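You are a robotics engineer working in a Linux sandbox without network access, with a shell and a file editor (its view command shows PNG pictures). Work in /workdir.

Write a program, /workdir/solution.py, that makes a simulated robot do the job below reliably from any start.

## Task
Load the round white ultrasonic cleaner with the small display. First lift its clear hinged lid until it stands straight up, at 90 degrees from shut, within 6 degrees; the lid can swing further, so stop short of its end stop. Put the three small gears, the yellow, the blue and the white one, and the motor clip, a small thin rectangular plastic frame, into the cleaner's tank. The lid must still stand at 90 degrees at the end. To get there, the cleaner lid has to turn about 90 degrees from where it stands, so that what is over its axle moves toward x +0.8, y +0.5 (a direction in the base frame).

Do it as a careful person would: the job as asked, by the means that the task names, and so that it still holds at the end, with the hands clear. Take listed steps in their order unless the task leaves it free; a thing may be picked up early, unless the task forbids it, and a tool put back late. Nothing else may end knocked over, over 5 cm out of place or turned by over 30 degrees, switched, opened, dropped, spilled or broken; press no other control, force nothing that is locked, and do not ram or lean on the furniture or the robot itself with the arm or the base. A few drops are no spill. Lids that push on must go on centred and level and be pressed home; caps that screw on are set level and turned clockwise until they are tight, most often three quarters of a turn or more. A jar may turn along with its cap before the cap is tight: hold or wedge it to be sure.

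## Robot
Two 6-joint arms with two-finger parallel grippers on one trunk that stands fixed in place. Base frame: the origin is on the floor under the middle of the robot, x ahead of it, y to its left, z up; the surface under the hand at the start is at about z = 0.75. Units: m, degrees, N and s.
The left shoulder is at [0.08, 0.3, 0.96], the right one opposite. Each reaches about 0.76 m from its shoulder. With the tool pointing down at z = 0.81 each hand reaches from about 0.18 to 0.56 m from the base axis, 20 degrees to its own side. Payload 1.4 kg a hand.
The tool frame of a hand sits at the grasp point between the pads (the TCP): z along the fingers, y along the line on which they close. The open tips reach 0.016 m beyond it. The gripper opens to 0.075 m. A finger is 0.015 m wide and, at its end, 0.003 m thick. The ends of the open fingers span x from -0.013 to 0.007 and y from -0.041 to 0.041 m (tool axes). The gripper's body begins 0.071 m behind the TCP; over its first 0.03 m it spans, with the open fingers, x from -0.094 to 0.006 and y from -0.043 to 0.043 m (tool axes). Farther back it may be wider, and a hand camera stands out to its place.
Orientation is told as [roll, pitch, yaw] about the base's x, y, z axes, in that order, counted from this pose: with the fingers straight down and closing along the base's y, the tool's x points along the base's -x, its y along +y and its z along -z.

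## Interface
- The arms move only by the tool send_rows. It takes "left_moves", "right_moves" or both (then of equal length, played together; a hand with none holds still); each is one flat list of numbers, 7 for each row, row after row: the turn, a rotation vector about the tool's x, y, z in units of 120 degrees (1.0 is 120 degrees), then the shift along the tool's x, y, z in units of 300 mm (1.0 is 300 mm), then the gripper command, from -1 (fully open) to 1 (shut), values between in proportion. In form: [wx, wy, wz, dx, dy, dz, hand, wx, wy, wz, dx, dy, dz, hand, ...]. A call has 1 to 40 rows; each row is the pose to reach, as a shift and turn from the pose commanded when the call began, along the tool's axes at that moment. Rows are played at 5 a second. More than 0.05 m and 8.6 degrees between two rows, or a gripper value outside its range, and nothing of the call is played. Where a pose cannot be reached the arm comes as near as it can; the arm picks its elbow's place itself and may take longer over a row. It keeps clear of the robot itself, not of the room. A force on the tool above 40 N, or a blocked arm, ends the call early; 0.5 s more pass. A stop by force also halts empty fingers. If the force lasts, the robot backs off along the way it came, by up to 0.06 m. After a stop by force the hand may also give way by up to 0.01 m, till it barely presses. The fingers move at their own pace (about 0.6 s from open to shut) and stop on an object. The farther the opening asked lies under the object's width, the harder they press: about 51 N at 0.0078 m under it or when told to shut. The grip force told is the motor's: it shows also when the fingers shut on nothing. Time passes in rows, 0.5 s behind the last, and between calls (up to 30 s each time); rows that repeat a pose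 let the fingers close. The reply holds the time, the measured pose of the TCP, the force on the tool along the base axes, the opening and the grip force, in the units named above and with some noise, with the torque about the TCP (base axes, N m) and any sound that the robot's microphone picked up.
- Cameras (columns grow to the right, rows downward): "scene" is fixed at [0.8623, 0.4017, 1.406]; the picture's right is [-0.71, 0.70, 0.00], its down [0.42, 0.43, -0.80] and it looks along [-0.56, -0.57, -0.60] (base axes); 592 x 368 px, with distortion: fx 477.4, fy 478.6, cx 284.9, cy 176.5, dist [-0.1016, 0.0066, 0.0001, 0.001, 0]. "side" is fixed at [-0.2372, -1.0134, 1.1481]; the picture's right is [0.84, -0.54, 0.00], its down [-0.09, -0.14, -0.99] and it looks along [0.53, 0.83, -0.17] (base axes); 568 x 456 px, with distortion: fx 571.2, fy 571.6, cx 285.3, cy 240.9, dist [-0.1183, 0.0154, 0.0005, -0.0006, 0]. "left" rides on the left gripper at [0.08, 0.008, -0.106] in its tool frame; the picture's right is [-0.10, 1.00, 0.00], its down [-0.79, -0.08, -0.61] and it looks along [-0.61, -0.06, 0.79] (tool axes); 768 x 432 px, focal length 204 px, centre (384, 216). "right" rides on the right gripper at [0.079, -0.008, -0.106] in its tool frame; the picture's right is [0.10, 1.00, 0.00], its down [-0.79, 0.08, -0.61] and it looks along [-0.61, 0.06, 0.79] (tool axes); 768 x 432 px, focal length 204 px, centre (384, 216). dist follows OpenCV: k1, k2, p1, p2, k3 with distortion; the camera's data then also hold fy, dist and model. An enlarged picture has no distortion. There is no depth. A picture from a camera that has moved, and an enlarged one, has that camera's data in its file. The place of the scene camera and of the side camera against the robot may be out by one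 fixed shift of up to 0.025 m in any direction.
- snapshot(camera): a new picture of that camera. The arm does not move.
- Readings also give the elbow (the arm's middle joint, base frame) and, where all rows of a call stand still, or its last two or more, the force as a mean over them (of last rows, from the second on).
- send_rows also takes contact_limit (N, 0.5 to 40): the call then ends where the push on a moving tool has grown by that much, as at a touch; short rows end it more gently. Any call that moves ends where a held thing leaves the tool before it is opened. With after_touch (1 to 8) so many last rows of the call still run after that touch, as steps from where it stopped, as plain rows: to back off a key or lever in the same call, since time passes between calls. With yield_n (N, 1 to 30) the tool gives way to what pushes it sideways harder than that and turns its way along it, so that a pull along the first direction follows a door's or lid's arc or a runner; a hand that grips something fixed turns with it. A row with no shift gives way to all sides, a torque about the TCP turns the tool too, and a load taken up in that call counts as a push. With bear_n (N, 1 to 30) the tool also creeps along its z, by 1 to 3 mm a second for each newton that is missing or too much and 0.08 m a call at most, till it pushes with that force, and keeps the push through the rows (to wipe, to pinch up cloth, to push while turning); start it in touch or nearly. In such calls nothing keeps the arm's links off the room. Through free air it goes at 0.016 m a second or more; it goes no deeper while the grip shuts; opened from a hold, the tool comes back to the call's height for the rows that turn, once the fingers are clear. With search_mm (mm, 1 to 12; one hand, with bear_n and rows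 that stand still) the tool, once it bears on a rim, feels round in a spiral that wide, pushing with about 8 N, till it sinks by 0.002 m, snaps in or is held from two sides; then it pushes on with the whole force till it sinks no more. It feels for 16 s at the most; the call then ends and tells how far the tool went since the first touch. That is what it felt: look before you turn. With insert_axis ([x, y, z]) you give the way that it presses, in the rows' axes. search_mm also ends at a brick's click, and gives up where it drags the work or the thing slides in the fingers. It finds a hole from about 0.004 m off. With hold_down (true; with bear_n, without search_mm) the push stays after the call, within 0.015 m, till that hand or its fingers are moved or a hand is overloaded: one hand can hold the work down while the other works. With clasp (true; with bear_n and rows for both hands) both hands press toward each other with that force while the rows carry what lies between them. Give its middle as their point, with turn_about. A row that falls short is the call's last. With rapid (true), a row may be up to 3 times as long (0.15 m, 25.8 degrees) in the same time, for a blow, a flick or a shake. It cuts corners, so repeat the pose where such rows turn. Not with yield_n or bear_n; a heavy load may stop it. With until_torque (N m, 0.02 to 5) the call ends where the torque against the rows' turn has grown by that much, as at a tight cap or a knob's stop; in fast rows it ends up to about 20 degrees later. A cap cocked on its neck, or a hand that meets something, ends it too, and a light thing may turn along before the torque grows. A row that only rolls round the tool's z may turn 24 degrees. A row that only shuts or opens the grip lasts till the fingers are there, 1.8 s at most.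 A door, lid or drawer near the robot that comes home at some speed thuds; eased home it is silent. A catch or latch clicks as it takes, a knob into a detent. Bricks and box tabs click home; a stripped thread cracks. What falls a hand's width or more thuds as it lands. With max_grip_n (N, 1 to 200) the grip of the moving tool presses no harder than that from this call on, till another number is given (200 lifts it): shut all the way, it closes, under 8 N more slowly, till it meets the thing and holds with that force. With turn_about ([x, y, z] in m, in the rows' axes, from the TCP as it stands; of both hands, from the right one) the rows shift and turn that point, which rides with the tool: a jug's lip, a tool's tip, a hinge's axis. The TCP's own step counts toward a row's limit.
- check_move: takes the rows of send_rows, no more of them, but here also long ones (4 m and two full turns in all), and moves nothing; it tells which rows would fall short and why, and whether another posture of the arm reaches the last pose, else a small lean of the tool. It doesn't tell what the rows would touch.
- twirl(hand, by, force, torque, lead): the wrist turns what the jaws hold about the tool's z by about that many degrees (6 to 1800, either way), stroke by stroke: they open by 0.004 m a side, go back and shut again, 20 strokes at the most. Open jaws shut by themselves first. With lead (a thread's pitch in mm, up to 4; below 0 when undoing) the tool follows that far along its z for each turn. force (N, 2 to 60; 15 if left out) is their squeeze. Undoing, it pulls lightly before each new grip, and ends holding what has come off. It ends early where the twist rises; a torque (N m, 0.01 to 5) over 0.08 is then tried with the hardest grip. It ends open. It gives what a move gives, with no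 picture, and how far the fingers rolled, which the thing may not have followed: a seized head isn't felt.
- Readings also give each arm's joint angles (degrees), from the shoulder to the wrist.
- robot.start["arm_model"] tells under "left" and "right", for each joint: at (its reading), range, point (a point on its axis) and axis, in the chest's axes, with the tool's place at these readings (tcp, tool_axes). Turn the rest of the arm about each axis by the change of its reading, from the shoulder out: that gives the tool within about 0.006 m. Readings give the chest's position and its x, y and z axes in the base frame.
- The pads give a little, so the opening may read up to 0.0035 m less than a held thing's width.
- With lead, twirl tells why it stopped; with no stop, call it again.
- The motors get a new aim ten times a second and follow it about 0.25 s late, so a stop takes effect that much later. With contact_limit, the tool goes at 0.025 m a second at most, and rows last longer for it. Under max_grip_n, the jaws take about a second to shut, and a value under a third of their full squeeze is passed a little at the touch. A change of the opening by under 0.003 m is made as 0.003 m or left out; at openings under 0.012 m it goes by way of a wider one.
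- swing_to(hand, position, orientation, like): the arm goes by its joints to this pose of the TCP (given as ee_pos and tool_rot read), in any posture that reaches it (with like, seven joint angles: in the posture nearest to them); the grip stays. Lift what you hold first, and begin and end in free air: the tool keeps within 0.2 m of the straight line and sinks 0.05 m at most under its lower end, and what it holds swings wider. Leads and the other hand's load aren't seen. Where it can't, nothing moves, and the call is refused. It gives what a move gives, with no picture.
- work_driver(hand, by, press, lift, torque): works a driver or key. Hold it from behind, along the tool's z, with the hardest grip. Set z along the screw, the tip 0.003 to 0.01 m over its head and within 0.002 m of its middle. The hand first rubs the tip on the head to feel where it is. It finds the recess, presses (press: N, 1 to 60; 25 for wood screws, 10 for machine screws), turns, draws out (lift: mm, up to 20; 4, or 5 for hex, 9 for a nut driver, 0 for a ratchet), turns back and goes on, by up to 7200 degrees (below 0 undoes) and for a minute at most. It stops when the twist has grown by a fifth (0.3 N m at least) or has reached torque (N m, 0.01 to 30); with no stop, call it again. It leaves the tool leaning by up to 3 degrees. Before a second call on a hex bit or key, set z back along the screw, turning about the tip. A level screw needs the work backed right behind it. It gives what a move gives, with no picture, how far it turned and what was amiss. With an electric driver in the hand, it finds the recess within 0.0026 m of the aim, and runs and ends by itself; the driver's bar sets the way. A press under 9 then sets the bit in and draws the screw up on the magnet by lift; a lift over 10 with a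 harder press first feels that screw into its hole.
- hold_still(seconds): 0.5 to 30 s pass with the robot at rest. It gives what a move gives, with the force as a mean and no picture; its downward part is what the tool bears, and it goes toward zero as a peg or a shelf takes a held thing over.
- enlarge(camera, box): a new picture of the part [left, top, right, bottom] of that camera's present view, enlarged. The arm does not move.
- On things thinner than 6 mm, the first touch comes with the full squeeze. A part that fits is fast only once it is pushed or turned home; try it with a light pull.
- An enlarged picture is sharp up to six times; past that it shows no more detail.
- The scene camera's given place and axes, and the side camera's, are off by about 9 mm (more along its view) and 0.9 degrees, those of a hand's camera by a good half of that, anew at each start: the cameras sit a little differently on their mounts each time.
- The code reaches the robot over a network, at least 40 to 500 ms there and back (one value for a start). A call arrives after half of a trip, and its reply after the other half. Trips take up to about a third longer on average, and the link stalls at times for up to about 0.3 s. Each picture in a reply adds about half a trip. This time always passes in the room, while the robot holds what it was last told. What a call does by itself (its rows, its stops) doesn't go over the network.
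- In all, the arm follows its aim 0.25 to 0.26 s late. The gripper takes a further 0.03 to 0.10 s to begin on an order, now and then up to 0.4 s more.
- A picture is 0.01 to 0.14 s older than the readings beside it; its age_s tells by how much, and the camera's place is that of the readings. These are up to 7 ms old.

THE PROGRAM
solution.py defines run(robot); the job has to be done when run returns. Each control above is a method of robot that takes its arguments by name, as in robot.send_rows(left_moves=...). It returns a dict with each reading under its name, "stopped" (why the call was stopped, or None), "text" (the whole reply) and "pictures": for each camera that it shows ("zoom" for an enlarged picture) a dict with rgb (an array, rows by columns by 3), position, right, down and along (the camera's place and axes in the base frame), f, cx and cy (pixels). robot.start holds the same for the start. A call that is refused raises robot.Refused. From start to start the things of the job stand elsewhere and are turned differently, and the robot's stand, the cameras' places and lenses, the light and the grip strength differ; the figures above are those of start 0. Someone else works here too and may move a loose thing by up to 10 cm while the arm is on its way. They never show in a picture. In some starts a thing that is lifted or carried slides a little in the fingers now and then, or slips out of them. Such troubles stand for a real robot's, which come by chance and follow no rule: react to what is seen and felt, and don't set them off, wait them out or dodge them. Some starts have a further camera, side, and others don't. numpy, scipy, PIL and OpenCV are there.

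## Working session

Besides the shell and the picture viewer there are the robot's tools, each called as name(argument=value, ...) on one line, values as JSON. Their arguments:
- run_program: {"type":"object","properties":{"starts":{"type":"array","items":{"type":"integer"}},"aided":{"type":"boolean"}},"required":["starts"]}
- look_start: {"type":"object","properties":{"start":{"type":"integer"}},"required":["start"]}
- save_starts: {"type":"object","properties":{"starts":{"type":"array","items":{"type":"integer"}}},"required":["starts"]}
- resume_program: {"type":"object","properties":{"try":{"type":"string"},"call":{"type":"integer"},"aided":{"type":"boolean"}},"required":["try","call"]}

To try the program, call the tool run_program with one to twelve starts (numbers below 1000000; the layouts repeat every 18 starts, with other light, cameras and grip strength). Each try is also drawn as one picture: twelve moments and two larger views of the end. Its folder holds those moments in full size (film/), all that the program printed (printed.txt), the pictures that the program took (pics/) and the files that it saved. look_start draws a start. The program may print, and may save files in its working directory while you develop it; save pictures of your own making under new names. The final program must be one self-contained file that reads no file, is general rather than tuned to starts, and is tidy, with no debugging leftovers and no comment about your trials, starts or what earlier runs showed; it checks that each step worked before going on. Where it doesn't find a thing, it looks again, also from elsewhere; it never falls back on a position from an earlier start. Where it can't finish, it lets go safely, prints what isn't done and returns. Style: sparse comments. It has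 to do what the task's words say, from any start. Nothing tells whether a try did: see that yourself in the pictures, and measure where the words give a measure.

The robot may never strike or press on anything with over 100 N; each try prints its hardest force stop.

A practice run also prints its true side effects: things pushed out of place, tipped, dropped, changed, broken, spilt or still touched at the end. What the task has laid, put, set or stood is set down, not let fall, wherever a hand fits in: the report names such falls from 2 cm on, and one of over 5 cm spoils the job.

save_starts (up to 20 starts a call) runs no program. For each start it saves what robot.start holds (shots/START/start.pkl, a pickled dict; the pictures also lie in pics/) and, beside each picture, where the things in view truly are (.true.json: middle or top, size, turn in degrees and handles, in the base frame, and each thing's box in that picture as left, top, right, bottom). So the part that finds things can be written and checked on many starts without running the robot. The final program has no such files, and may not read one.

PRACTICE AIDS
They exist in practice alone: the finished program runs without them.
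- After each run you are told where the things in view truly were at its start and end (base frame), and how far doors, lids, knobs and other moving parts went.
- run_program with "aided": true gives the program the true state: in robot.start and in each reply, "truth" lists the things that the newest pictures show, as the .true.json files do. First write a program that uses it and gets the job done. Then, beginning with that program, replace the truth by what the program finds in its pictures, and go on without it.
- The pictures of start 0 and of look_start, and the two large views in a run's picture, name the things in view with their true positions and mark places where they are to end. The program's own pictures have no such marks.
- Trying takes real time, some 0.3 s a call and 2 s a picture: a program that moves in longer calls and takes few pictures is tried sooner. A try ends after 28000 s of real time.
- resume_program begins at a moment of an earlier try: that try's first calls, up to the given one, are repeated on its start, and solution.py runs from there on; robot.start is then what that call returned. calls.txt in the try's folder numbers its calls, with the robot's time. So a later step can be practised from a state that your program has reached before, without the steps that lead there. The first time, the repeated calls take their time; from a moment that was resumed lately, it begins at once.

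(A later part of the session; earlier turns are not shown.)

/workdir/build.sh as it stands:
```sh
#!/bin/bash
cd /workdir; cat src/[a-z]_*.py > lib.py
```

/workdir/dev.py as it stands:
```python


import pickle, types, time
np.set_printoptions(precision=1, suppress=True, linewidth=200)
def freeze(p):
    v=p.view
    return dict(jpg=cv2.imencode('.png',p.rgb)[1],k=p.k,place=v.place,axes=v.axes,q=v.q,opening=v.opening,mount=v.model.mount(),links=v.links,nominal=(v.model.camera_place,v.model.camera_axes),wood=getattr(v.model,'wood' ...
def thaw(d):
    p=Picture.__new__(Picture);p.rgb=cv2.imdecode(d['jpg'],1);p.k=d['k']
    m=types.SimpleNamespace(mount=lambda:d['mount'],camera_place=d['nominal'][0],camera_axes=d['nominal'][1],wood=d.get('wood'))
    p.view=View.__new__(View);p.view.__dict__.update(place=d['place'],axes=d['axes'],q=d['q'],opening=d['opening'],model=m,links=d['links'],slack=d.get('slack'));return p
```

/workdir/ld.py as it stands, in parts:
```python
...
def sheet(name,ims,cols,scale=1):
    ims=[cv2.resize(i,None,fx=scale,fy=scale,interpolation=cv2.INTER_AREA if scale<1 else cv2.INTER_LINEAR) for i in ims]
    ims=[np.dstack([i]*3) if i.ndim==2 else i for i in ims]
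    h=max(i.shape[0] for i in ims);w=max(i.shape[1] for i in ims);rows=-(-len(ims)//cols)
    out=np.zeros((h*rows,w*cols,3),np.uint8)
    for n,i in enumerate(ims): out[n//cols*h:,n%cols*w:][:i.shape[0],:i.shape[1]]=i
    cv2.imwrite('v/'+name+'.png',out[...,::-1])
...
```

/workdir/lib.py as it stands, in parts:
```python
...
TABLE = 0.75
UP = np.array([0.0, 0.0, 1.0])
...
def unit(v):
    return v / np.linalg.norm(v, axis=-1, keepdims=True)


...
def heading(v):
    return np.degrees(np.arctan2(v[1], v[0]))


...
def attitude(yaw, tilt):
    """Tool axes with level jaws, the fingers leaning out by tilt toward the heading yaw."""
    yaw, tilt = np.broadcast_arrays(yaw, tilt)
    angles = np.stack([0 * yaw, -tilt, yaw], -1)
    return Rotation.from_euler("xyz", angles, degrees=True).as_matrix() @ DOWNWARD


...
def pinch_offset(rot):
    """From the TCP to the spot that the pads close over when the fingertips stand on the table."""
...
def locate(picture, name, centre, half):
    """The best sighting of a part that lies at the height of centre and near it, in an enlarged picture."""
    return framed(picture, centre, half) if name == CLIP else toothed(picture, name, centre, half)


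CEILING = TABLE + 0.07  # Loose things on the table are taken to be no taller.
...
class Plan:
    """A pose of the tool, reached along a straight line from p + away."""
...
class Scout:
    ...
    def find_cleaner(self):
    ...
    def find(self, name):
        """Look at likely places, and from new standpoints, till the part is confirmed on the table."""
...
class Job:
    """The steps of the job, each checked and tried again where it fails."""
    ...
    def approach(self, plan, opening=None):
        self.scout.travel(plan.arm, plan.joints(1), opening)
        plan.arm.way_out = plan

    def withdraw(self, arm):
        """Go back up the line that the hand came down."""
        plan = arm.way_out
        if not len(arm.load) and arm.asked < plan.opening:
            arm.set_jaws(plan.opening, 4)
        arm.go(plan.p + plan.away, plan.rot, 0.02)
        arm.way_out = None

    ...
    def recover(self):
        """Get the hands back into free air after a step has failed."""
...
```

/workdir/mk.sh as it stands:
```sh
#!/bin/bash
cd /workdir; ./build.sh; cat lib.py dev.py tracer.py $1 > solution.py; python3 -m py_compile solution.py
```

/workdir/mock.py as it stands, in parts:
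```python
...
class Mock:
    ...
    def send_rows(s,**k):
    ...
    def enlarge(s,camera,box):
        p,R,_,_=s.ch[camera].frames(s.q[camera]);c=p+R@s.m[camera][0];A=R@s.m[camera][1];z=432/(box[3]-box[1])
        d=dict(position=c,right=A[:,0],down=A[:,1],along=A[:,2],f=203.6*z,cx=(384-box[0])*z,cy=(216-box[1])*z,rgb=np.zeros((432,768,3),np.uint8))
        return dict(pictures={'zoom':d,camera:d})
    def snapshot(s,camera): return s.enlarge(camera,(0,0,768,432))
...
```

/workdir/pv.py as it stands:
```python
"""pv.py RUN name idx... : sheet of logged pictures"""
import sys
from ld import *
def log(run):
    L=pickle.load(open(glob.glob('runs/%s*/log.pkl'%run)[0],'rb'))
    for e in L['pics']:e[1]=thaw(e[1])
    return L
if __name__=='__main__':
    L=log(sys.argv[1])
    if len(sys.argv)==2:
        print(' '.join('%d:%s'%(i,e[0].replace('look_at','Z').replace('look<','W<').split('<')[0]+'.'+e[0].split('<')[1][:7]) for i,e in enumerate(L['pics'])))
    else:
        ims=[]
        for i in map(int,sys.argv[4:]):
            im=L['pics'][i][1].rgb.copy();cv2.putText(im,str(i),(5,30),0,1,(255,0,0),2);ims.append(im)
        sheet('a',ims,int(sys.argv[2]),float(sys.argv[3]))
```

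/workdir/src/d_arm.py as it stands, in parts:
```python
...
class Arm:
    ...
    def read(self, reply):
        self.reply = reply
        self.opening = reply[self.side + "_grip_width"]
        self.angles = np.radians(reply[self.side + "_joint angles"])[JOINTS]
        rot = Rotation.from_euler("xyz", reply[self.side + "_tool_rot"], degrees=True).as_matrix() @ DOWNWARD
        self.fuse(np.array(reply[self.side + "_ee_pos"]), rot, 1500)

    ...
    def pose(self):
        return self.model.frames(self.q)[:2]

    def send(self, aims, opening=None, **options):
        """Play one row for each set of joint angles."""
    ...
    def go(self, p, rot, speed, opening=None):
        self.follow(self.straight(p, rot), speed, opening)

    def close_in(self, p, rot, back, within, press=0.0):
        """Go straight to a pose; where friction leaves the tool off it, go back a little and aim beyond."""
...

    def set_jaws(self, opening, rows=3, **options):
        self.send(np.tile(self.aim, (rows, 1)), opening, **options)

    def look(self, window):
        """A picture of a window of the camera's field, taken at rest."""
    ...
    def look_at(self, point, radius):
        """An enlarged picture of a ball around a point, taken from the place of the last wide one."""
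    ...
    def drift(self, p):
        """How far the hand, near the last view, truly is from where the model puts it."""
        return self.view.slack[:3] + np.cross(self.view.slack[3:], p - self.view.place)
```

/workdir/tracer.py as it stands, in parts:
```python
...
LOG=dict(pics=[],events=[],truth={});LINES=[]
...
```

```bash
cd /workdir && sed -n 1,75p runs/010_start5/trace.txt | cut -c1-330; cat t18.py
```

```text
survey right [8, 8, 7, 8, 8, 8, 8, 6, 7] tips 2
 fit 40.623728838336426 [492.3  77.5 837.7] [ -0.2  -0.5 293.8]
 fit 39.75870722526142 [492.2  77.  837.8] [ -0.4  -0.7 293.4]
   shift <genexpr><fi [ 0.3  0.6 -0.7]
 lidplan right 12.6 [ 0.  0. 50.  8. 90.  0. 70.  8.]
   shift cleaner_shif [-0.7  0.3 -0.3]
   drift [ 0.1 -1.6 -1.5] links 7
   go close_in<swing_lid<open_lid miss [2.2 2.9 5.8] F [1.5, 0.2, 0.3] w43.9 t63
   go close_in<swing_lid<open_lid miss [ 1.6 -0.9  1.2] F [-7.5, -1.6, -0.4] w43.9 t65
   go close_in<swing_lid<open_lid miss [-0.6  1.4  0.4] F [0.7, 0.5, 1.0] w43.9 t66
   go close_in<swing_lid<open_lid miss [ 1.4 -3.   2. ] F [5.2, 2.2, -0.6] w43.9 t68
   go close_in<swing_lid<open_lid miss [-0.8  1.7 -2.5] F [-0.4, 0.0, 1.5] w43.9 t70
   go close_in<swing_lid<open_lid miss [ 2.6 -2.3  5.1] F [1.4, 0.9, -2.8] w43.9 t71
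   go close_in<swing_lid<open_lid miss [-0.2  2.4  0.3] F [1.8, -0.6, 0.7] w43.9 t73
   jaws 0.0 -> 29.9 3.0 N
   jaws 44.0 -> 44.3 0.0 N
   go withdraw<swing_lid<open_lid miss [ 1.1 -1.3 -0.6] F [-7.6, -3.2, -2.3] w44.3 t90
   via 1
   shift measure_lid< [-1.4 -2.5  0.1]
   lidview#15 11.5 score 11.7 rival 10.9 [ 6.  -7.4 27.6]
   shift measure_lid< [ 0.1 -0.4 -1.1]
   lidview#17 0.0 score 16.5 rival 13.9 [-11.5 -12.4  24.9]
   shift measure_lid< [-0.6  0.5 -1. ]
   lidview#19 5.0 score 11.0 rival 8.7 [  7.2 -19.5  16.4]
LID kin 89.7 seen 0.0 true 89.5
  locate#21 yellow gear 1.10 [ 540.1 -135.6] off [ 0.2 -1.3] links 7 el 70 z750
  plan_grasp right cost 0.1 gap 11 open 34 y-5 t10 l0
   go pick<load<_run_code miss [ 0.5 -0.8  0.6] F [0.7, 0.7, 1.2] w34.6 t126
  locate#23 yellow gear 0.01 [ 535.8 -135.6] off [-4.2  0. ] links 7 el 56 z750
TROUBLE the yellow gear has been moved pick<load<_run_code
   go withdraw<recover<_run_code miss [0.7 0.4 3.1] F [0.3, -0.6, -2.9] w34.6 t130
  locate#25 yellow gear 1.02 [522.5 -55.8] off [ 1.2 -1. ] links 7 el 69 z750
  plan_grasp right cost 1.8 gap 6 open 26 y40 t45 l-0
   via 1
  locate#27 yellow gear 0.81 [522.5 -55.8] off [0. 0.] links 7 el 37 z750
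   drift [ 0.3 -1.  -0.1] links 7
   go close_in<pick<load miss [ 1.2  1.2 -5.6] F [-6.1, -4.3, 5.7] w27.4 t147
   jaws 0.0 -> 0.0 41.4 N
TROUBLE the fingers missed the yellow gear pick<load<_run_code
   jaws 26.0 -> 25.9 0.1 N
   go withdraw<recover<_run_code miss [-0.1 -0.3  1.8] F [3.4, 1.9, -1.2] w25.9 t155
   via 1
  locate#29 yellow gear 1.00 [517.4 -60.3] off [-4.2 -5. ] links 7 el 74 z750
  plan_grasp right cost 1.5 gap 8 open 26 y40 t40 l-0
   go pick<load<_run_code miss [3.7 1.8 5.4] F [1.6, 0.3, 0.9] w25.9 t170
  locate#31 yellow gear 0.88 [517.2 -60. ] off [-0.2  0.3] links 7 el 39 z750
   drift [ 0.3 -0.3  0.3] links 7
   go close_in<pick<load miss [ 2.3  2.7 -5.9] F [-8.3, -5.1, 7.3] w25.9 t176
   go close_in<pick<load miss [ 1.2 -0.2  1.3] F [3.9, 1.6, -2.0] w25.9 t177
   go close_in<pick<load miss [ 3.   2.6 -5.9] F [-9.2, -5.4, 5.9] w25.9 t179
  STOP stopped in row 1 (right hand): the force on the tool passed its limit at 40 N (the readings are from after the stop); the commanded pose is now the measured one clock: 180.1
left_ee_pos: [0.3938, 0.2983, 0.8908]
left_tool_rot: [-0.1, 0.7, -0.7]
left_ft_force: [-0.1, -0.7, 0.1]
left_mean force: [0.17, -0.09, -0.51]
left_wrist_torque: [0.0, -0.01, 0.03]
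left_grip_width: 0.0749
left_grip_force: 0.0
left_joint angles: [0.3, 26.4, 0.0, 92.6, 61.7, 89.9, -0.4]
le
TROUBLE the arm was stopped: stopped in row 1 (right hand): the force on the tool passed its limit at 40 N (the readings are from after the stop); the commanded pose is now the measured one send<set_jaws<pick
   jaws 26.0 -> 25.9 0.0 N
   go withdraw<recover<_run_code miss [ 3.5 -1.4  4.5] F [2.6, 1.7, -1.3] w25.9 t184
   via 1
  locate#33 blue gear 0.68 [ 478.7 -257.6] off [ 0.2 -2. ] links 7 el 73 z750
  plan_grasp right cost 2.1 gap 3 open 32 y120 t-0 l0
  locate#35 blue gear 0.43 [ 479.  -257.4] off [0.2 0.2] links 7 el 73 z750
  plan_grasp right cost 1.5 gap 5 open 32 y120 t-0 l0
   go pick<load<_run_code miss [ 1.6 -0.1 -0.1] F [-1.0, 0.4, 1.8] w32.0 t211
  locate#37 blue gear 0.24 [ 478.5 -257.4] off [-0.2  0.2] links 7 el 65 z750
TROUBLE the blue gear has been moved pick<load<_run_code
   go withdraw<recover<_run_code miss [ 1.  -0.4  1.4] F [0.6, 0.0, -3.1] w32.0 t215
  locate#39 blue gear 0.70 [ 478.5 -257.1] off [ 0.2 -1.2] links 7 el 73 z750
  plan_grasp right cost 1.3 gap 6 open 32 y120 t-0 l0
   go pick<load<_run_code miss [ 1.7  1.8 -0.6] F [-0.8, 0.5, 1.3] w32.0 t227
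import sys,types
from an7 import *
import time
np.set_printoptions(precision=3,suppress=True,linewidth=220)
NM={.018:'yellow gear',.015:'blue gear',.016:'white gear',.032:CLIP}
class NoClutter:
    def distance(s,p): return 1+0*p[...,0]
def angles(R): return 'yaw %4.0f tilt %3.0f lean %3.0f'%(heading(np.cross(R[:,1],UP)),np.degrees(np.arctan2(-R[2,0]*-1*-1,-R[2,2]))*1,np.degrees(np.arcsin(R[2,1])))
for n in map(int,sys.argv[1:]):
    s=pickle.load(open(f'shots/{n}/start.pkl','rb'));T=things(n);rb=types.SimpleNamespace(start=s)
    arms=[Arm(rb,'right'),Arm(rb,'left')];room=Room(arms)
    l=T['cleaner lid',0];piv=np.array(l['pivot']);u=unit((np.array(l['handles'][0])-piv)*[1,1,0])
    c=Cleaner(piv+.069*u);c.pose[5]=np.radians(heading(u));room.cleaner=c
    t=time.time();cost,steps=plan_lid(room,arms[0],90)
    print(n,'lid %.1f'%cost,steps[0,1],steps[:,2].astype(int),steps[:,3].astype(int),'%.1fs'%(time.time()-t))
    c.angle=90.;taken=[]
    for key,th in sorted(T.items()):
        if key[0] not in('spur gear','motor clip'):continue
        part=Sighting(NM[key[1]],np.r_[th['centre'][:2],TABLE],1,th['yaw']+90)
        for a in arms:
            t=time.time();g=plan_grasp(room,a,part,NoClutter())
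            if g is None: continue
            t1=time.time();load=(part.corners()-g.p)@g.rot
            pl=plan_placing(room,a,2*part.half_width(g.rot[:,1]),load,g.rot,taken);t2=time.time()
            print('  ',part.name[:5],a.side[0],'grasp %.1f gap %3.0f'%(g.cost,g.gap*1000),angles(g.rot),'| place',None if pl is None else '%.1f gap %3.0f %s'%(pl.cost,pl.gap*1000,angles(pl.rot)),'%.1f %.1fs'%(t1-t,t2-t1))
            if g.cost<3 and pl: taken.append(pl.p+pl.rot@load.mean(0));break
```

```bash
cd /workdir && sed -n 50,92p runs/010_start5/calls.txt | cut -c1-150; ls runs/010_start5 runs/010_start5/film | head -40
```

```text
50 125.5 s send_rows
51 125.6 s enlarge
52 127.8 s enlarge
53 129.7 s send_rows
54 132.9 s send_rows
55 132.9 s enlarge
56 134.8 s enlarge
57 141.2 s send_rows
58 141.3 s enlarge
59 143.2 s enlarge
60 147.4 s send_rows
61 150.8 s send_rows
62 152.4 s send_rows
63 154.8 s send_rows
64 159.6 s send_rows
65 159.7 s enlarge
66 162.3 s enlarge
67 167.9 s send_rows
68 169.6 s send_rows
69 169.7 s enlarge
70 171.9 s enlarge
71 175.6 s send_rows
72 177.2 s send_rows
73 179.1 s send_rows
74 180.1 s send_rows
75 181.7 s send_rows
76 184.1 s send_rows
77 184.9 s swing_to
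78 188.5 s send_rows
79 188.6 s enlarge
80 190.4 s enlarge
81 197.5 s send_rows
82 197.6 s enlarge
83 199.4 s enlarge
84 209.1 s send_rows
85 210.9 s send_rows
86 211.0 s enlarge
87 211.1 s enlarge
88 213.0 s enlarge
89 214.9 s send_rows
90 217.8 s send_rows
91 217.9 s enlarge
92 220.5 s enlarge
runs/010_start5:
calls.txt
film
film.png
log.pkl
pics
printed.txt
solution.py
trace.txt

runs/010_start5/film:
00_0s.png
01_20s.png
02_65s.png
03_86s.png
04_118s.png
05_141s.png
06_179s.png
07_211s.png
08_269s.png
09_322s.png
10_404s.png
11_475s.png
```

```bash
cd /workdir && cp solution.py /tmp/sol_bak.py && cat > solution.py <<'E'
import numpy as np
def run(robot):
    r=robot.start
    print(r['text'][:600])
    robot.enlarge(camera='right',box=[300,150,470,246])
    robot.enlarge(camera='right',box=[128,0,640,288])
    robot.snapshot(camera='scene')
    for w in (0.022,0.018,0.014,0.010):
        g=1-2*w/0.075
        r=robot.send_rows(right_moves=[0,0,0,0,0,0,g]*4,max_grip_n=12)
        print(w,r['stopped'],r['right_ee_pos'],r['right_ft_force'],r['right_grip_width'],r['right_grip_force'])
        robot.enlarge(camera='right',box=[300,150,470,246])
E
```

```text
(no output)
```

resume_program(try="010_start5", call=60)

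```text
start 5: the program ran to its end; ended at 154 s after 11 calls; force stops 0; side effects: spur gear is still touched; picture: runs/011_start5/film.png
truly, at the start (base frame, m): cleaner lid middle [0.493, 0.081, 0.842], turned to -0.0 degrees (shut 0.0, open 105.0); spur gear middle [0.543, -0.13, 0.753], turned -110.0 degrees; ultrasonic cleaner middle [0.501, 0.066, 0.794], turned 25.0 degrees; spur gear middle [0.482, -0.253, 0.753], turned -67.0 degrees; spur gear middle [0.546, -0.197, 0.753], turned 158.0 degrees; motor clip middle [0.349, -0.147, 0.753], turned -179.0 degrees; running chassis front left wheel middle [0.48, -0.292, 0.79], turned to 0.0 degrees (shut 0.0, open 360.0); sponge middle [0.371, -0.279, 0.762]; car power switch middle [0.502, -0.314, 0.8], slid to 0.0 (shut 0.0, open 0.008); running chassis middle [0.527, -0.321, 0.791], turned 25.0 degrees; running chassis front right wheel middle [0.534, -0.267, 0.79], turned to 0.0 degrees (shut 0.0, open 360.0); running chassis pinion gear middle [0.53, -0.355, 0.79], turned to 0.0 degrees (shut 0.0, open 360.0); running chassis rear left wheel middle [0.52, -0.377, 0.79], turned to 0.0 degrees (shut 0.0, open 360.0); running chassis drive gear middle [0.537, -0.342, 0.791], turned to 0.0 degrees (shut 0.0, open 360.0); pit stand middle [0.527, -0.322, 0.765], turned 25.0 degrees; running chassis rear right wheel middle [0.574, -0.352, 0.79], turned to 0.0 degrees (shut 0.0, open 360.0)
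truly, at the end (base frame, m): cleaner lid middle [0.466, 0.146, 0.91], turned to 89.5 degrees (shut 0.0, open 105.0); spur gear middle [0.524, -0.05, 0.754], turned -106.0 degrees; ultrasonic cleaner middle [0.5, 0.065, 0.794], turned 23.0 degrees; spur gear middle [0.482, -0.253, 0.753], turned -67.0 degrees; spur gear middle [0.546, -0.197, 0.753], turned 158.0 degrees; motor clip middle [0.349, -0.147, 0.753], turned -179.0 degrees; cleaner start button middle [0.548, 0.013, 0.786], slid to -0.0 (shut 0.0, open 0.002); pocket scale middle [0.635, -0.051, 0.759], turned -45.0 degrees; scale tare button middle [0.632, -0.105, 0.765], slid to -0.0 (shut 0.0, open 0.002); ultrasonic cleaner cord middle [0.512, 0.147, 0.782]; running chassis front right wheel middle [0.534, -0.267, 0.79], turned to 0.0 degrees (shut 0.0, open 360.0); ultrasonic cleaner plug middle [0.583, 0.159, 0.793], turned -45.0 degrees; running chassis front left wheel middle [0.48, -0.292, 0.79], turned to 0.0 degrees (shut 0.0, open 360.0); running chassis middle [0.527, -0.321, 0.791], turned 25.0 degrees; pit stand middle [0.527, -0.322, 0.765], turned 25.0 degrees; sponge middle [0.371, -0.279, 0.762]
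truly, parts that move: cleaner lid turns from 0 (shut) to 105 (open) degrees: -0 at the start, -0 to 89.5 on the way, 89.5 at the end; running chassis front left wheel turns from 0 (shut) to 360 (open) degrees: 0 at the start, 0 to 0 on the way, 0 at the end; car power switch slides from 0 (shut) to 8 (open) mm: 0 at the start, 0 to 0 on the way, 0 at the end; running chassis front right wheel turns from 0 (shut) to 360 (open) degrees: 0 at the start, 0 to 0 on the way, 0 at the end; running chassis pinion gear turns from 0 (shut) to 360 (open) degrees: 0 at the start, 0 to 0 on the way, 0 at the end; running chassis rear left wheel turns from 0 (shut) to 360 (open) degrees: 0 at the start, 0 to 0 on the way, 0 at the end; running chassis drive gear turns from 0 (shut) to 360 (open) degrees: 0 at the start, 0 to 0 on the way, 0 at the end; running chassis rear right wheel turns from 0 (shut) to 360 (open) degrees: 0 at the start, 0 to 0 on the way, 0 at the end
clock: 147.4
left_ee_pos: [0.3938, 0.2982, 0.8908]
left_tool_rot: [-0.1, 0.7, -0.7]
left_ft_force: [1.1, -0.4, -0.1]
left_wrist_torque: [0.01, -0.01, 0.0]
left_grip_width: 0.0749
left_grip_force: 0.2
left_joint angles: [0.3, 26.4, 0.0, 92.6, 61.7, 89.9, -0.4]
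left_elbow: [0.1971, 0.2989, 1.197]
right_ee_pos: [0.5184, -0.0534, 0.7688]
right_tool_rot: [-0.3, -46.0, 42.3]
right_ft_force: [-5.9, -4.0, 6.7]
right_wrist_torque: [-0.02, 0.01, 0.08]
right_grip_width: 0.0274
right_grip_force: 0.0
right_joint angles: [25.5, 44.5, 0.0, 104.7, -14.0, 78.3, -11.8]
right_elbow: [0.2451, -0.2118, 1.1479]
rig
0.022 None [0.5185, -0.0527, 0.7688] [-5.7, -3.7, 5.5] 0.0212 0.0
0.018 None [0.5214, -0.0514, 0.7695] [-2.3, -0.8, 4.4] 0.0184 0.1
0.014 None [0.5214, -0.0513, 0.769] [-3.0, -1.7, 3.9] 0.0162 14.1
0.01 None [0.5214, -0.0512, 0.769] [-4.1, -1.1, 4.1] 0.0162 13.9
```

```bash
cd /workdir && ls runs/011_start5/pics && python3 - <<'E'
from ld import *
fs=sorted(glob.glob('runs/011_start5/pics/*zoom*.png'))
sheet('a',[cv2.imread(f)[...,::-1] for f in fs],3,0.8)
E
```

```text
079_zoom.json
079_zoom.png
080_zoom.json
080_zoom.png
081_scene.json
081_scene.png
083_zoom.json
083_zoom.png
085_zoom.json
085_zoom.png
087_zoom.json
087_zoom.png
089_zoom.json
089_zoom.png
```

View /workdir/v/a.png

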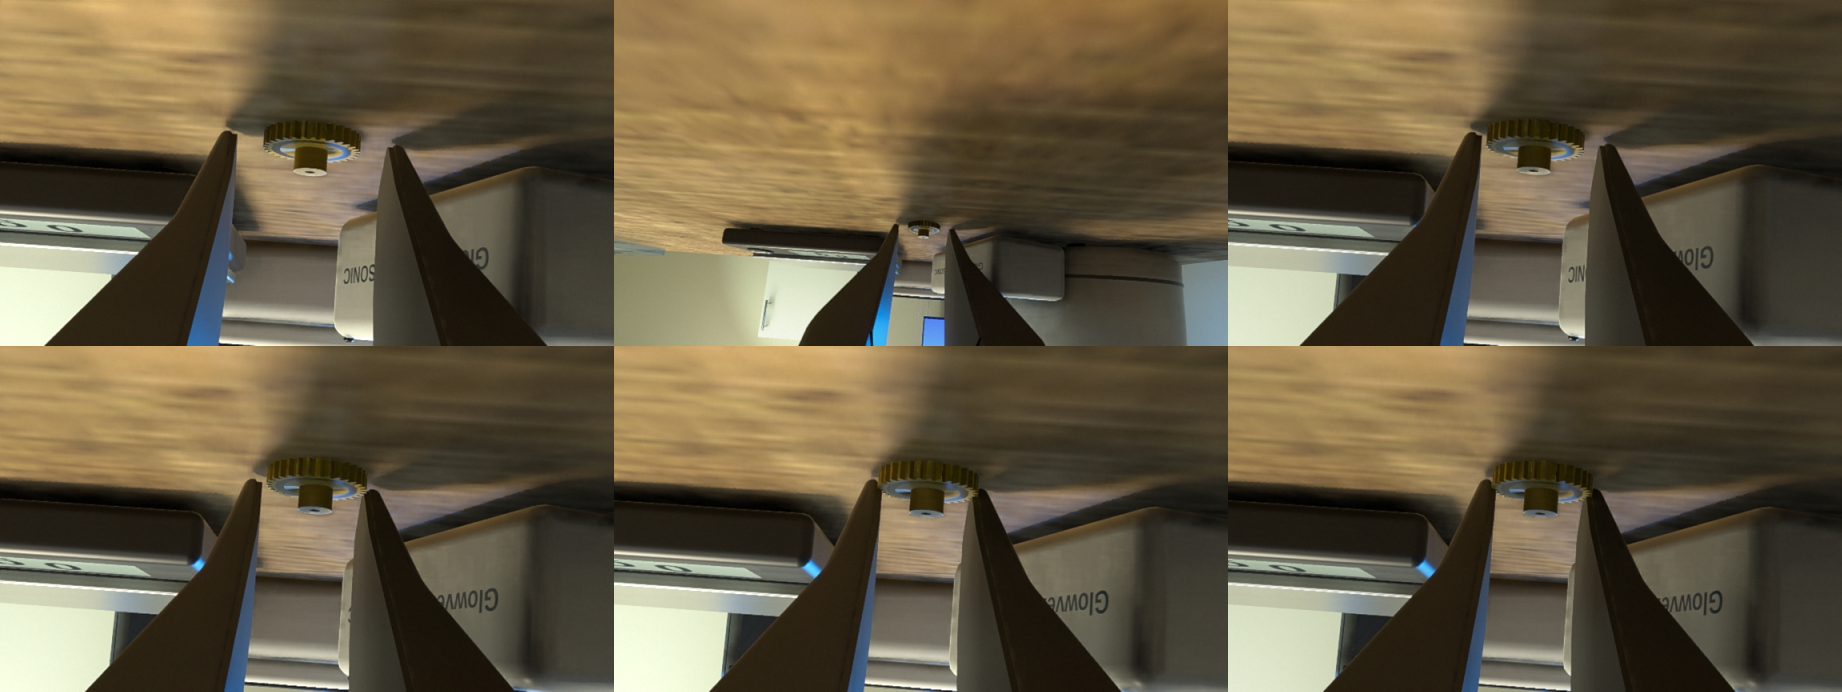

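```bash
cd /workdir && python3 - <<'E'
import re
s=open('src/d_arm.py').read()
s=s.replace('''    def set_jaws(self, opening, rows=3, **options):
        self.send(np.tile(self.aim, (rows, 1)), opening, **options)
''','''    def relax(self):
        """Take the strain off the joints, or the hand would slide when the fingers move."""
        self.send(np.tile(self.q, (2, 1)))

    def set_jaws(self, opening, rows=3, **options):
        self.send(np.tile(self.aim, (rows, 1)), opening, **options)
''')
open('src/d_arm.py','w').write(s)
E
cat > x_basin.py <<'E'
def basin(job,name,combos):
    sc=job.scout;sc.find_cleaner();arm=job.arms[0]
    part=sc.find(name)
    for tilt,off in combos:
        try:
            rot=attitude(heading(part.place-arm.chain.points[0]),tilt)
            away=unit(UP-rot[:,2]);away*=(CEILING+.025-TABLE)/away[2]
            plan=Plan(arm,part.place-pinch_offset(rot),rot,away,0.028,0,0)
            job.approach(plan,plan.opening)
            if tilt<40: arm.go(plan.p+np.interp(tilt,[15,45],[.4,1])*away,rot,.025)
            sc.look(arm);part=locate(arm.look_at(part.place,.04),name,part.place,.02)
            fwd=unit(np.cross(rot[:,1],UP));plan.p=part.place-pinch_offset(rot)
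            shift=off*1e-3*fwd-arm.drift(plan.p)
            arm.close_in(plan.p+shift,rot,.2*away,[.002,.003,.003],press=.005)
            p0=arm.pose()[0];F0=arm.reply['right_ft_force']
            arm.relax();p1=arm.pose()[0];F1=arm.reply['right_ft_force']
            arm.set_jaws(0,7,max_grip_n=12);p2=arm.pose()[0];w=arm.opening
            arm.look((330,150,450,217))
            ax=np.c_[fwd,rot[:,1],UP]
            arm.go(p2+.015*UP,rot,.01);w2=arm.opening
            arm.look((330,150,450,217))
            print(tilt,off,'at',(p0+arm.drift(plan.p)-plan.p)@ax*1e3,'relax',(p1-p0)@ax*1e3,'shut',(p2-p1)@ax*1e3,'F',F0@ax,F1@ax,'w %.1f %.1f'%(w*1e3,w2*1e3),'#%d'%len(LOG['pics']))
            arm.go(p2,rot,.008);arm.relax();job.withdraw(arm)
        except Trouble as e:
            print(tilt,off,e);job.recover()
Job.run=lambda job:basin(job,'blue gear',[(t,o) for t in (10,30,45) for o in (0,3,-3,6,-6)])
E
./mk.sh x_basin.py
```

```text
(no output)
```

run_program(starts=[12])

```text
start 12: the program ran to its end; ended at 405 s after 240 calls; force stops 0; side effects: none; picture: runs/012_start12/film.png
truly, at the start (base frame, m): cleaner lid middle [0.49, 0.003, 0.842], turned to -0.0 degrees (shut 0.0, open 105.0); spur gear middle [0.629, -0.261, 0.753], turned 53.0 degrees; ultrasonic cleaner middle [0.483, -0.014, 0.794], turned -23.0 degrees; spur gear middle [0.532, -0.144, 0.753], turned 23.0 degrees; spur gear middle [0.746, -0.22, 0.753], turned 1.0 degrees; motor clip middle [0.437, -0.202, 0.753], turned 82.0 degrees; sponge middle [0.407, -0.315, 0.762]; running chassis front left wheel middle [0.515, -0.327, 0.79], turned to 0.0 degrees (shut 0.0, open 360.0); car power switch middle [0.538, -0.35, 0.8], slid to 0.0 (shut 0.0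, open 0.008); running chassis middle [0.562, -0.357, 0.791], turned 25.0 degrees; running chassis front right wheel middle [0.569, -0.302, 0.79], turned to 0.0 degrees (shut 0.0, open 360.0); running chassis drive gear middle [0.573, -0.377, 0.791], turned to 0.0 degrees (shut 0.0, open 360.0); pit stand middle [0.562, -0.357, 0.765], turned 25.0 degrees; running chassis rear left wheel middle [0.555, -0.412, 0.79], turned to 0.0 degrees (shut 0.0, open 360.0); running chassis rear right wheel middle [0.609, -0.387, 0.79], turned to 0.0 degrees (shut 0.0, open 360.0); cleaner start button middle [0.48, -0.084, 0.786], slid to -0.0 (shut 0.0, open 0.002)
truly, at the end (base frame, m): cleaner lid middle [0.49, 0.003, 0.842], turned to -0.0 degrees (shut 0.0, open 105.0); spur gear middle [0.629, -0.261, 0.753], turned 53.0 degrees; ultrasonic cleaner middle [0.483, -0.014, 0.794], turned -23.0 degrees; spur gear middle [0.523, -0.135, 0.753], turned -31.0 degrees; spur gear middle [0.746, -0.22, 0.753], turned 1.0 degrees; motor clip middle [0.437, -0.202, 0.753], turned 82.0 degrees; cleaner start button middle [0.48, -0.084, 0.786], slid to -0.0 (shut 0.0, open 0.002); running chassis right steering knuckle middle [0.564, -0.304, 0.79], turned to 0.0 degrees (shut -20.0, open 20.0); running chassis front right wheel middle [0.569, -0.302, 0.79], turned to 0.0 degrees (shut 0.0, open 360.0); running chassis front left wheel middle [0.515, -0.327, 0.79], turned to 0.0 degrees (shut 0.0, open 360.0); sponge middle [0.407, -0.315, 0.762]; car power switch middle [0.538, -0.35, 0.8], slid to 0.0 (shut 0.0, open 0.008); scale tare button middle [0.668, -0.14, 0.765], slid to -0.0 (shut 0.0, open 0.002); running chassis middle [0.562, -0.357, 0.791], turned 25.0 degrees;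 pocket scale middle [0.67, -0.086, 0.759], turned -45.0 degrees; pit stand middle [0.562, -0.357, 0.765], turned 25.0 degrees
truly, parts that move: cleaner lid turns from 0 (shut) to 105 (open) degrees: -0 at the start, -0 to -0 on the way, -0 at the end; running chassis front left wheel turns from 0 (shut) to 360 (open) degrees: 0 at the start, 0 to 0 on the way, 0 at the end; car power switch slides from 0 (shut) to 8 (open) mm: 0 at the start, 0 to 0 on the way, 0 at the end; running chassis front right wheel turns from 0 (shut) to 360 (open) degrees: 0 at the start, 0 to 0 on the way, 0 at the end; running chassis drive gear turns from 0 (shut) to 360 (open) degrees: 0 at the start, 0 to 0 on the way, 0 at the end; running chassis rear left wheel turns from 0 (shut) to 360 (open) degrees: 0 at the start, 0 to 0 on the way, 0 at the end; running chassis rear right wheel turns from 0 (shut) to 360 (open) degrees: 0 at the start, 0 to 0 on the way, 0 at the end; cleaner start button slides from 0 (shut) to 2 (open) mm: -0 at the start, -0 to -0 on the way, -0 at the end
10 0 at [-0.3 -1.2  1.2] relax [ 0.3 -0.1  0.3] shut [-0.1  0.1  0.1] F [-5.9  0.3  4. ] [-1.8  0.2  0.7] w 14.4 14.4 #19
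10 3 at [1.6 0.2 0.9] relax [0.6 0.1 0.7] shut [-0.1  0.   0.1] F [-3.4  0.1  2.9] [-1.8 -0.9 -0.6] w 14.4 14.4 #23
10 -3 the arm was stopped: stopped in row 3 (right hand): the held thing left the tool; the commanded pose is now the measured one
10 6 at [ 6.7 -0.1  0.6] relax [-0.1 -0.1  0.4] shut [ 0.1 -0.   0.4] F [-8.3  0.2  3.7] [-5.  -0.3  1.3] w 14.4 14.4 #30
10 -6 at [-5.8 -0.1  1. ] relax [ 0.2 -0.   0.4] shut [0. 0. 0.] F [-1.6 -0.5  4.1] [-0.2  0.7  0.4] w 14.8 14.8 #34
30 0 at [-2.  -0.2  1. ] relax [-0.2 -0.   0.4] shut [0.1 0.1 0. ] F [-6.9 -0.1  5.5] [-0.6 -1.1  0.7] w 14.4 14.4 #38
30 3 at [2.1 0.3 1.3] relax [-0.4  0.   0.4] shut [ 0.2 -0.1  0. ] F [-5.9 -0.5  5. ] [-0.2 -0.3  0.3] w 14.4 14.4 #42
30 -3 at [-4.8  0.5  0.8] relax [-0.1 -0.1  0.4] shut [1.  0.1 0.6] F [-7.9  0.2  5. ] [ 1.5 -0.8  0.6] w 0.0 0.0 #46
30 6 at [4.7 0.6 1.2] relax [-0.1 -0.1  0.3] shut [ 0.  -0.  -0.1] F [-8.3 -1.1  5.3] [-1.5  0.1  0.5] w 13.3 13.3 #50
30 -6 at [-7.9  2.   1. ] relax [-0.2 -0.1  0.5] shut [ 0.6 -0.1  1. ] F [-9.7 -1.   5.5] [-0.4 -0.2 -0.2] w 0.4 0.4 #54
45 0 at [-0.7 -0.5  0.6] relax [-0.1 -0.1  0.4] shut [-0.   0.1  0. ] F [-8.  -1.2  6.3] [-1.1 -0.2  1.1] w 14.4 14.4 #58
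45 3 at [ 2.1 -0.1  0.6] relax [-0.1  0.   0.4] shut [0.1 0.  0.1] F [-7.9 -0.4  5.2] [-1.3  1.   0.8] w 14.4 14.4 #62
45 -3 at [-2.5 -0.4  0.8] relax [0.  0.  0.2] shut [ 0. -0.  0.] F [-6.1  0.   7.3] [-0.4  0.1  1. ] w 14.8 14.8 #66
45 6 the arm was stopped: stopped in row 1 (right hand): the held thing left the tool; the commanded pose is now the measured one
45 -6 at [-8.   1.6  0.7] relax [-0.3 -0.1  0.4] shut [0.2 0.  0.3] F [-10.7  -1.3   8.6] [-0.8  0.3  0.2] w 0.0 0.0 #72
clock 405 cpu 66 pics 72 ['  STOP stopped in row 3 (right hand): the held thing left the tool; the commanded pose is ', 'TROUBLE the arm was stopped: stopped in row 3 (right hand): the held thing left the tool; ', '  STOP stopped in row 1 (right hand): the held thing left the tool; the commanded pose is ', 'TROUBLE the arm was stopped: stopped in row 1 (right hand): the held thing left the tool; ']
```

```bash
cd /workdir && grep -n -B7 -A1 "^TROUBLE" runs/012_start12/trace.txt | cut -c1-200 | grep -v "^[0-9]*-l" | head -40; grep -n -B14 "  STOP" runs/012_start12/trace.txt | grep -E "go |jaws|locate"| cut -c1-160; python3 pv.py 012 6 0.4 17 18 21 22 25 26 28 29 32 33 36 37 40 41 44 45 48 49 52 53 56 57 60 61 64 65 68 70 71
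```

```text
46:TROUBLE the arm was stopped: stopped in row 3 (right hand): the held thing left the tool; the commanded pose is now the measured one send<follow<go
47-   jaws 28.0 -> 28.1 0.0 N
--
164-
165:TROUBLE the arm was stopped: stopped in row 1 (right hand): the held thing left the tool; the commanded pose is now the measured one send<set_jaws<basin
166-   jaws 28.0 -> 28.1 0.0 N
23-   go close_in<basin<<lambda> miss [ 2.4  0.4 -5.7] F [-3.5, -1.1, 4.0] w28.1 t104
24-   go close_in<basin<<lambda> miss [-1.  -0.8  0.4] F [2.6, 1.1, -2.1] w28.5 t106
25-   go close_in<basin<<lambda> miss [ 2.9  0.5 -5.9] F [-3.3, -1.0, 2.9] w28.5 t108
26-   jaws 0.0 -> 14.4 13.8 N
27-   go basin<<lambda><_run_code miss [0.5 0.5 3.8] F [0.1, -0.2, -3.6] w14.4 t113
29-   go basin<<lambda><_run_code miss [ 1.   0.5 -1.1] F [-2.0, -0.6, 1.8] w14.4 t115
30-   jaws 28.0 -> 28.5 0.1 N
31-   go withdraw<basin<<lambda> miss [ 0.2 -0.8  4.1] F [1.7, 0.4, -2.2] w28.5 t120
32-   go basin<<lambda><_run_code miss [ 0.1  0.1 -2.1] F [-0.7, 0.2, 1.4] w28.5 t123
33-  locate#24 blue gear 0.91 [ 540.6 -139.3] off [-1.5  0.8] links 7 el 54 z750
35-   go close_in<basin<<lambda> miss [-0.4  0.3 -5.8] F [3.0, 1.0, 5.0] w28.5 t128
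36-   jaws 0.0 -> 14.4 13.7 N
141-   jaws 28.0 -> 28.1 0.1 N
142-   go withdraw<basin<<lambda> miss [-0.3 -0.2  0.3] F [2.9, 1.0, -0.9] w28.1 t343
143-  locate#63 blue gear 0.80 [ 543.8 -132.3] off [-1.5  0. ] links 7 el 35 z750
145-   go close_in<basin<<lambda> miss [-0.6  0.2 -5.8] F [-5.8, -2.0, 7.3] w28.1 t351
146-   jaws 0.0 -> 14.8 7.1 N
147-   go basin<<lambda><_run_code miss [-0.5 -0.2  1.1] F [-0.5, 0.3, -2.4] w14.8 t357
149-   go basin<<lambda><_run_code miss [ 0.7  0.1 -0.4] F [-0.1, -0.1, 2.3] w14.8 t359
150-   jaws 28.0 -> 27.7 0.2 N
151-   go withdraw<basin<<lambda> miss [-0.5  0.1  1.2] F [3.0, 0.9, -0.9] w27.7 t364
152-  locate#67 blue gear 0.78 [ 543.1 -133.1] off [-0.8 -0.8] links 7 el 35 z750
154-   go close_in<basin<<lambda> miss [ 1.3  0.3 -5.6] F [-6.6, -2.6, 6.7] w27.7 t372
```

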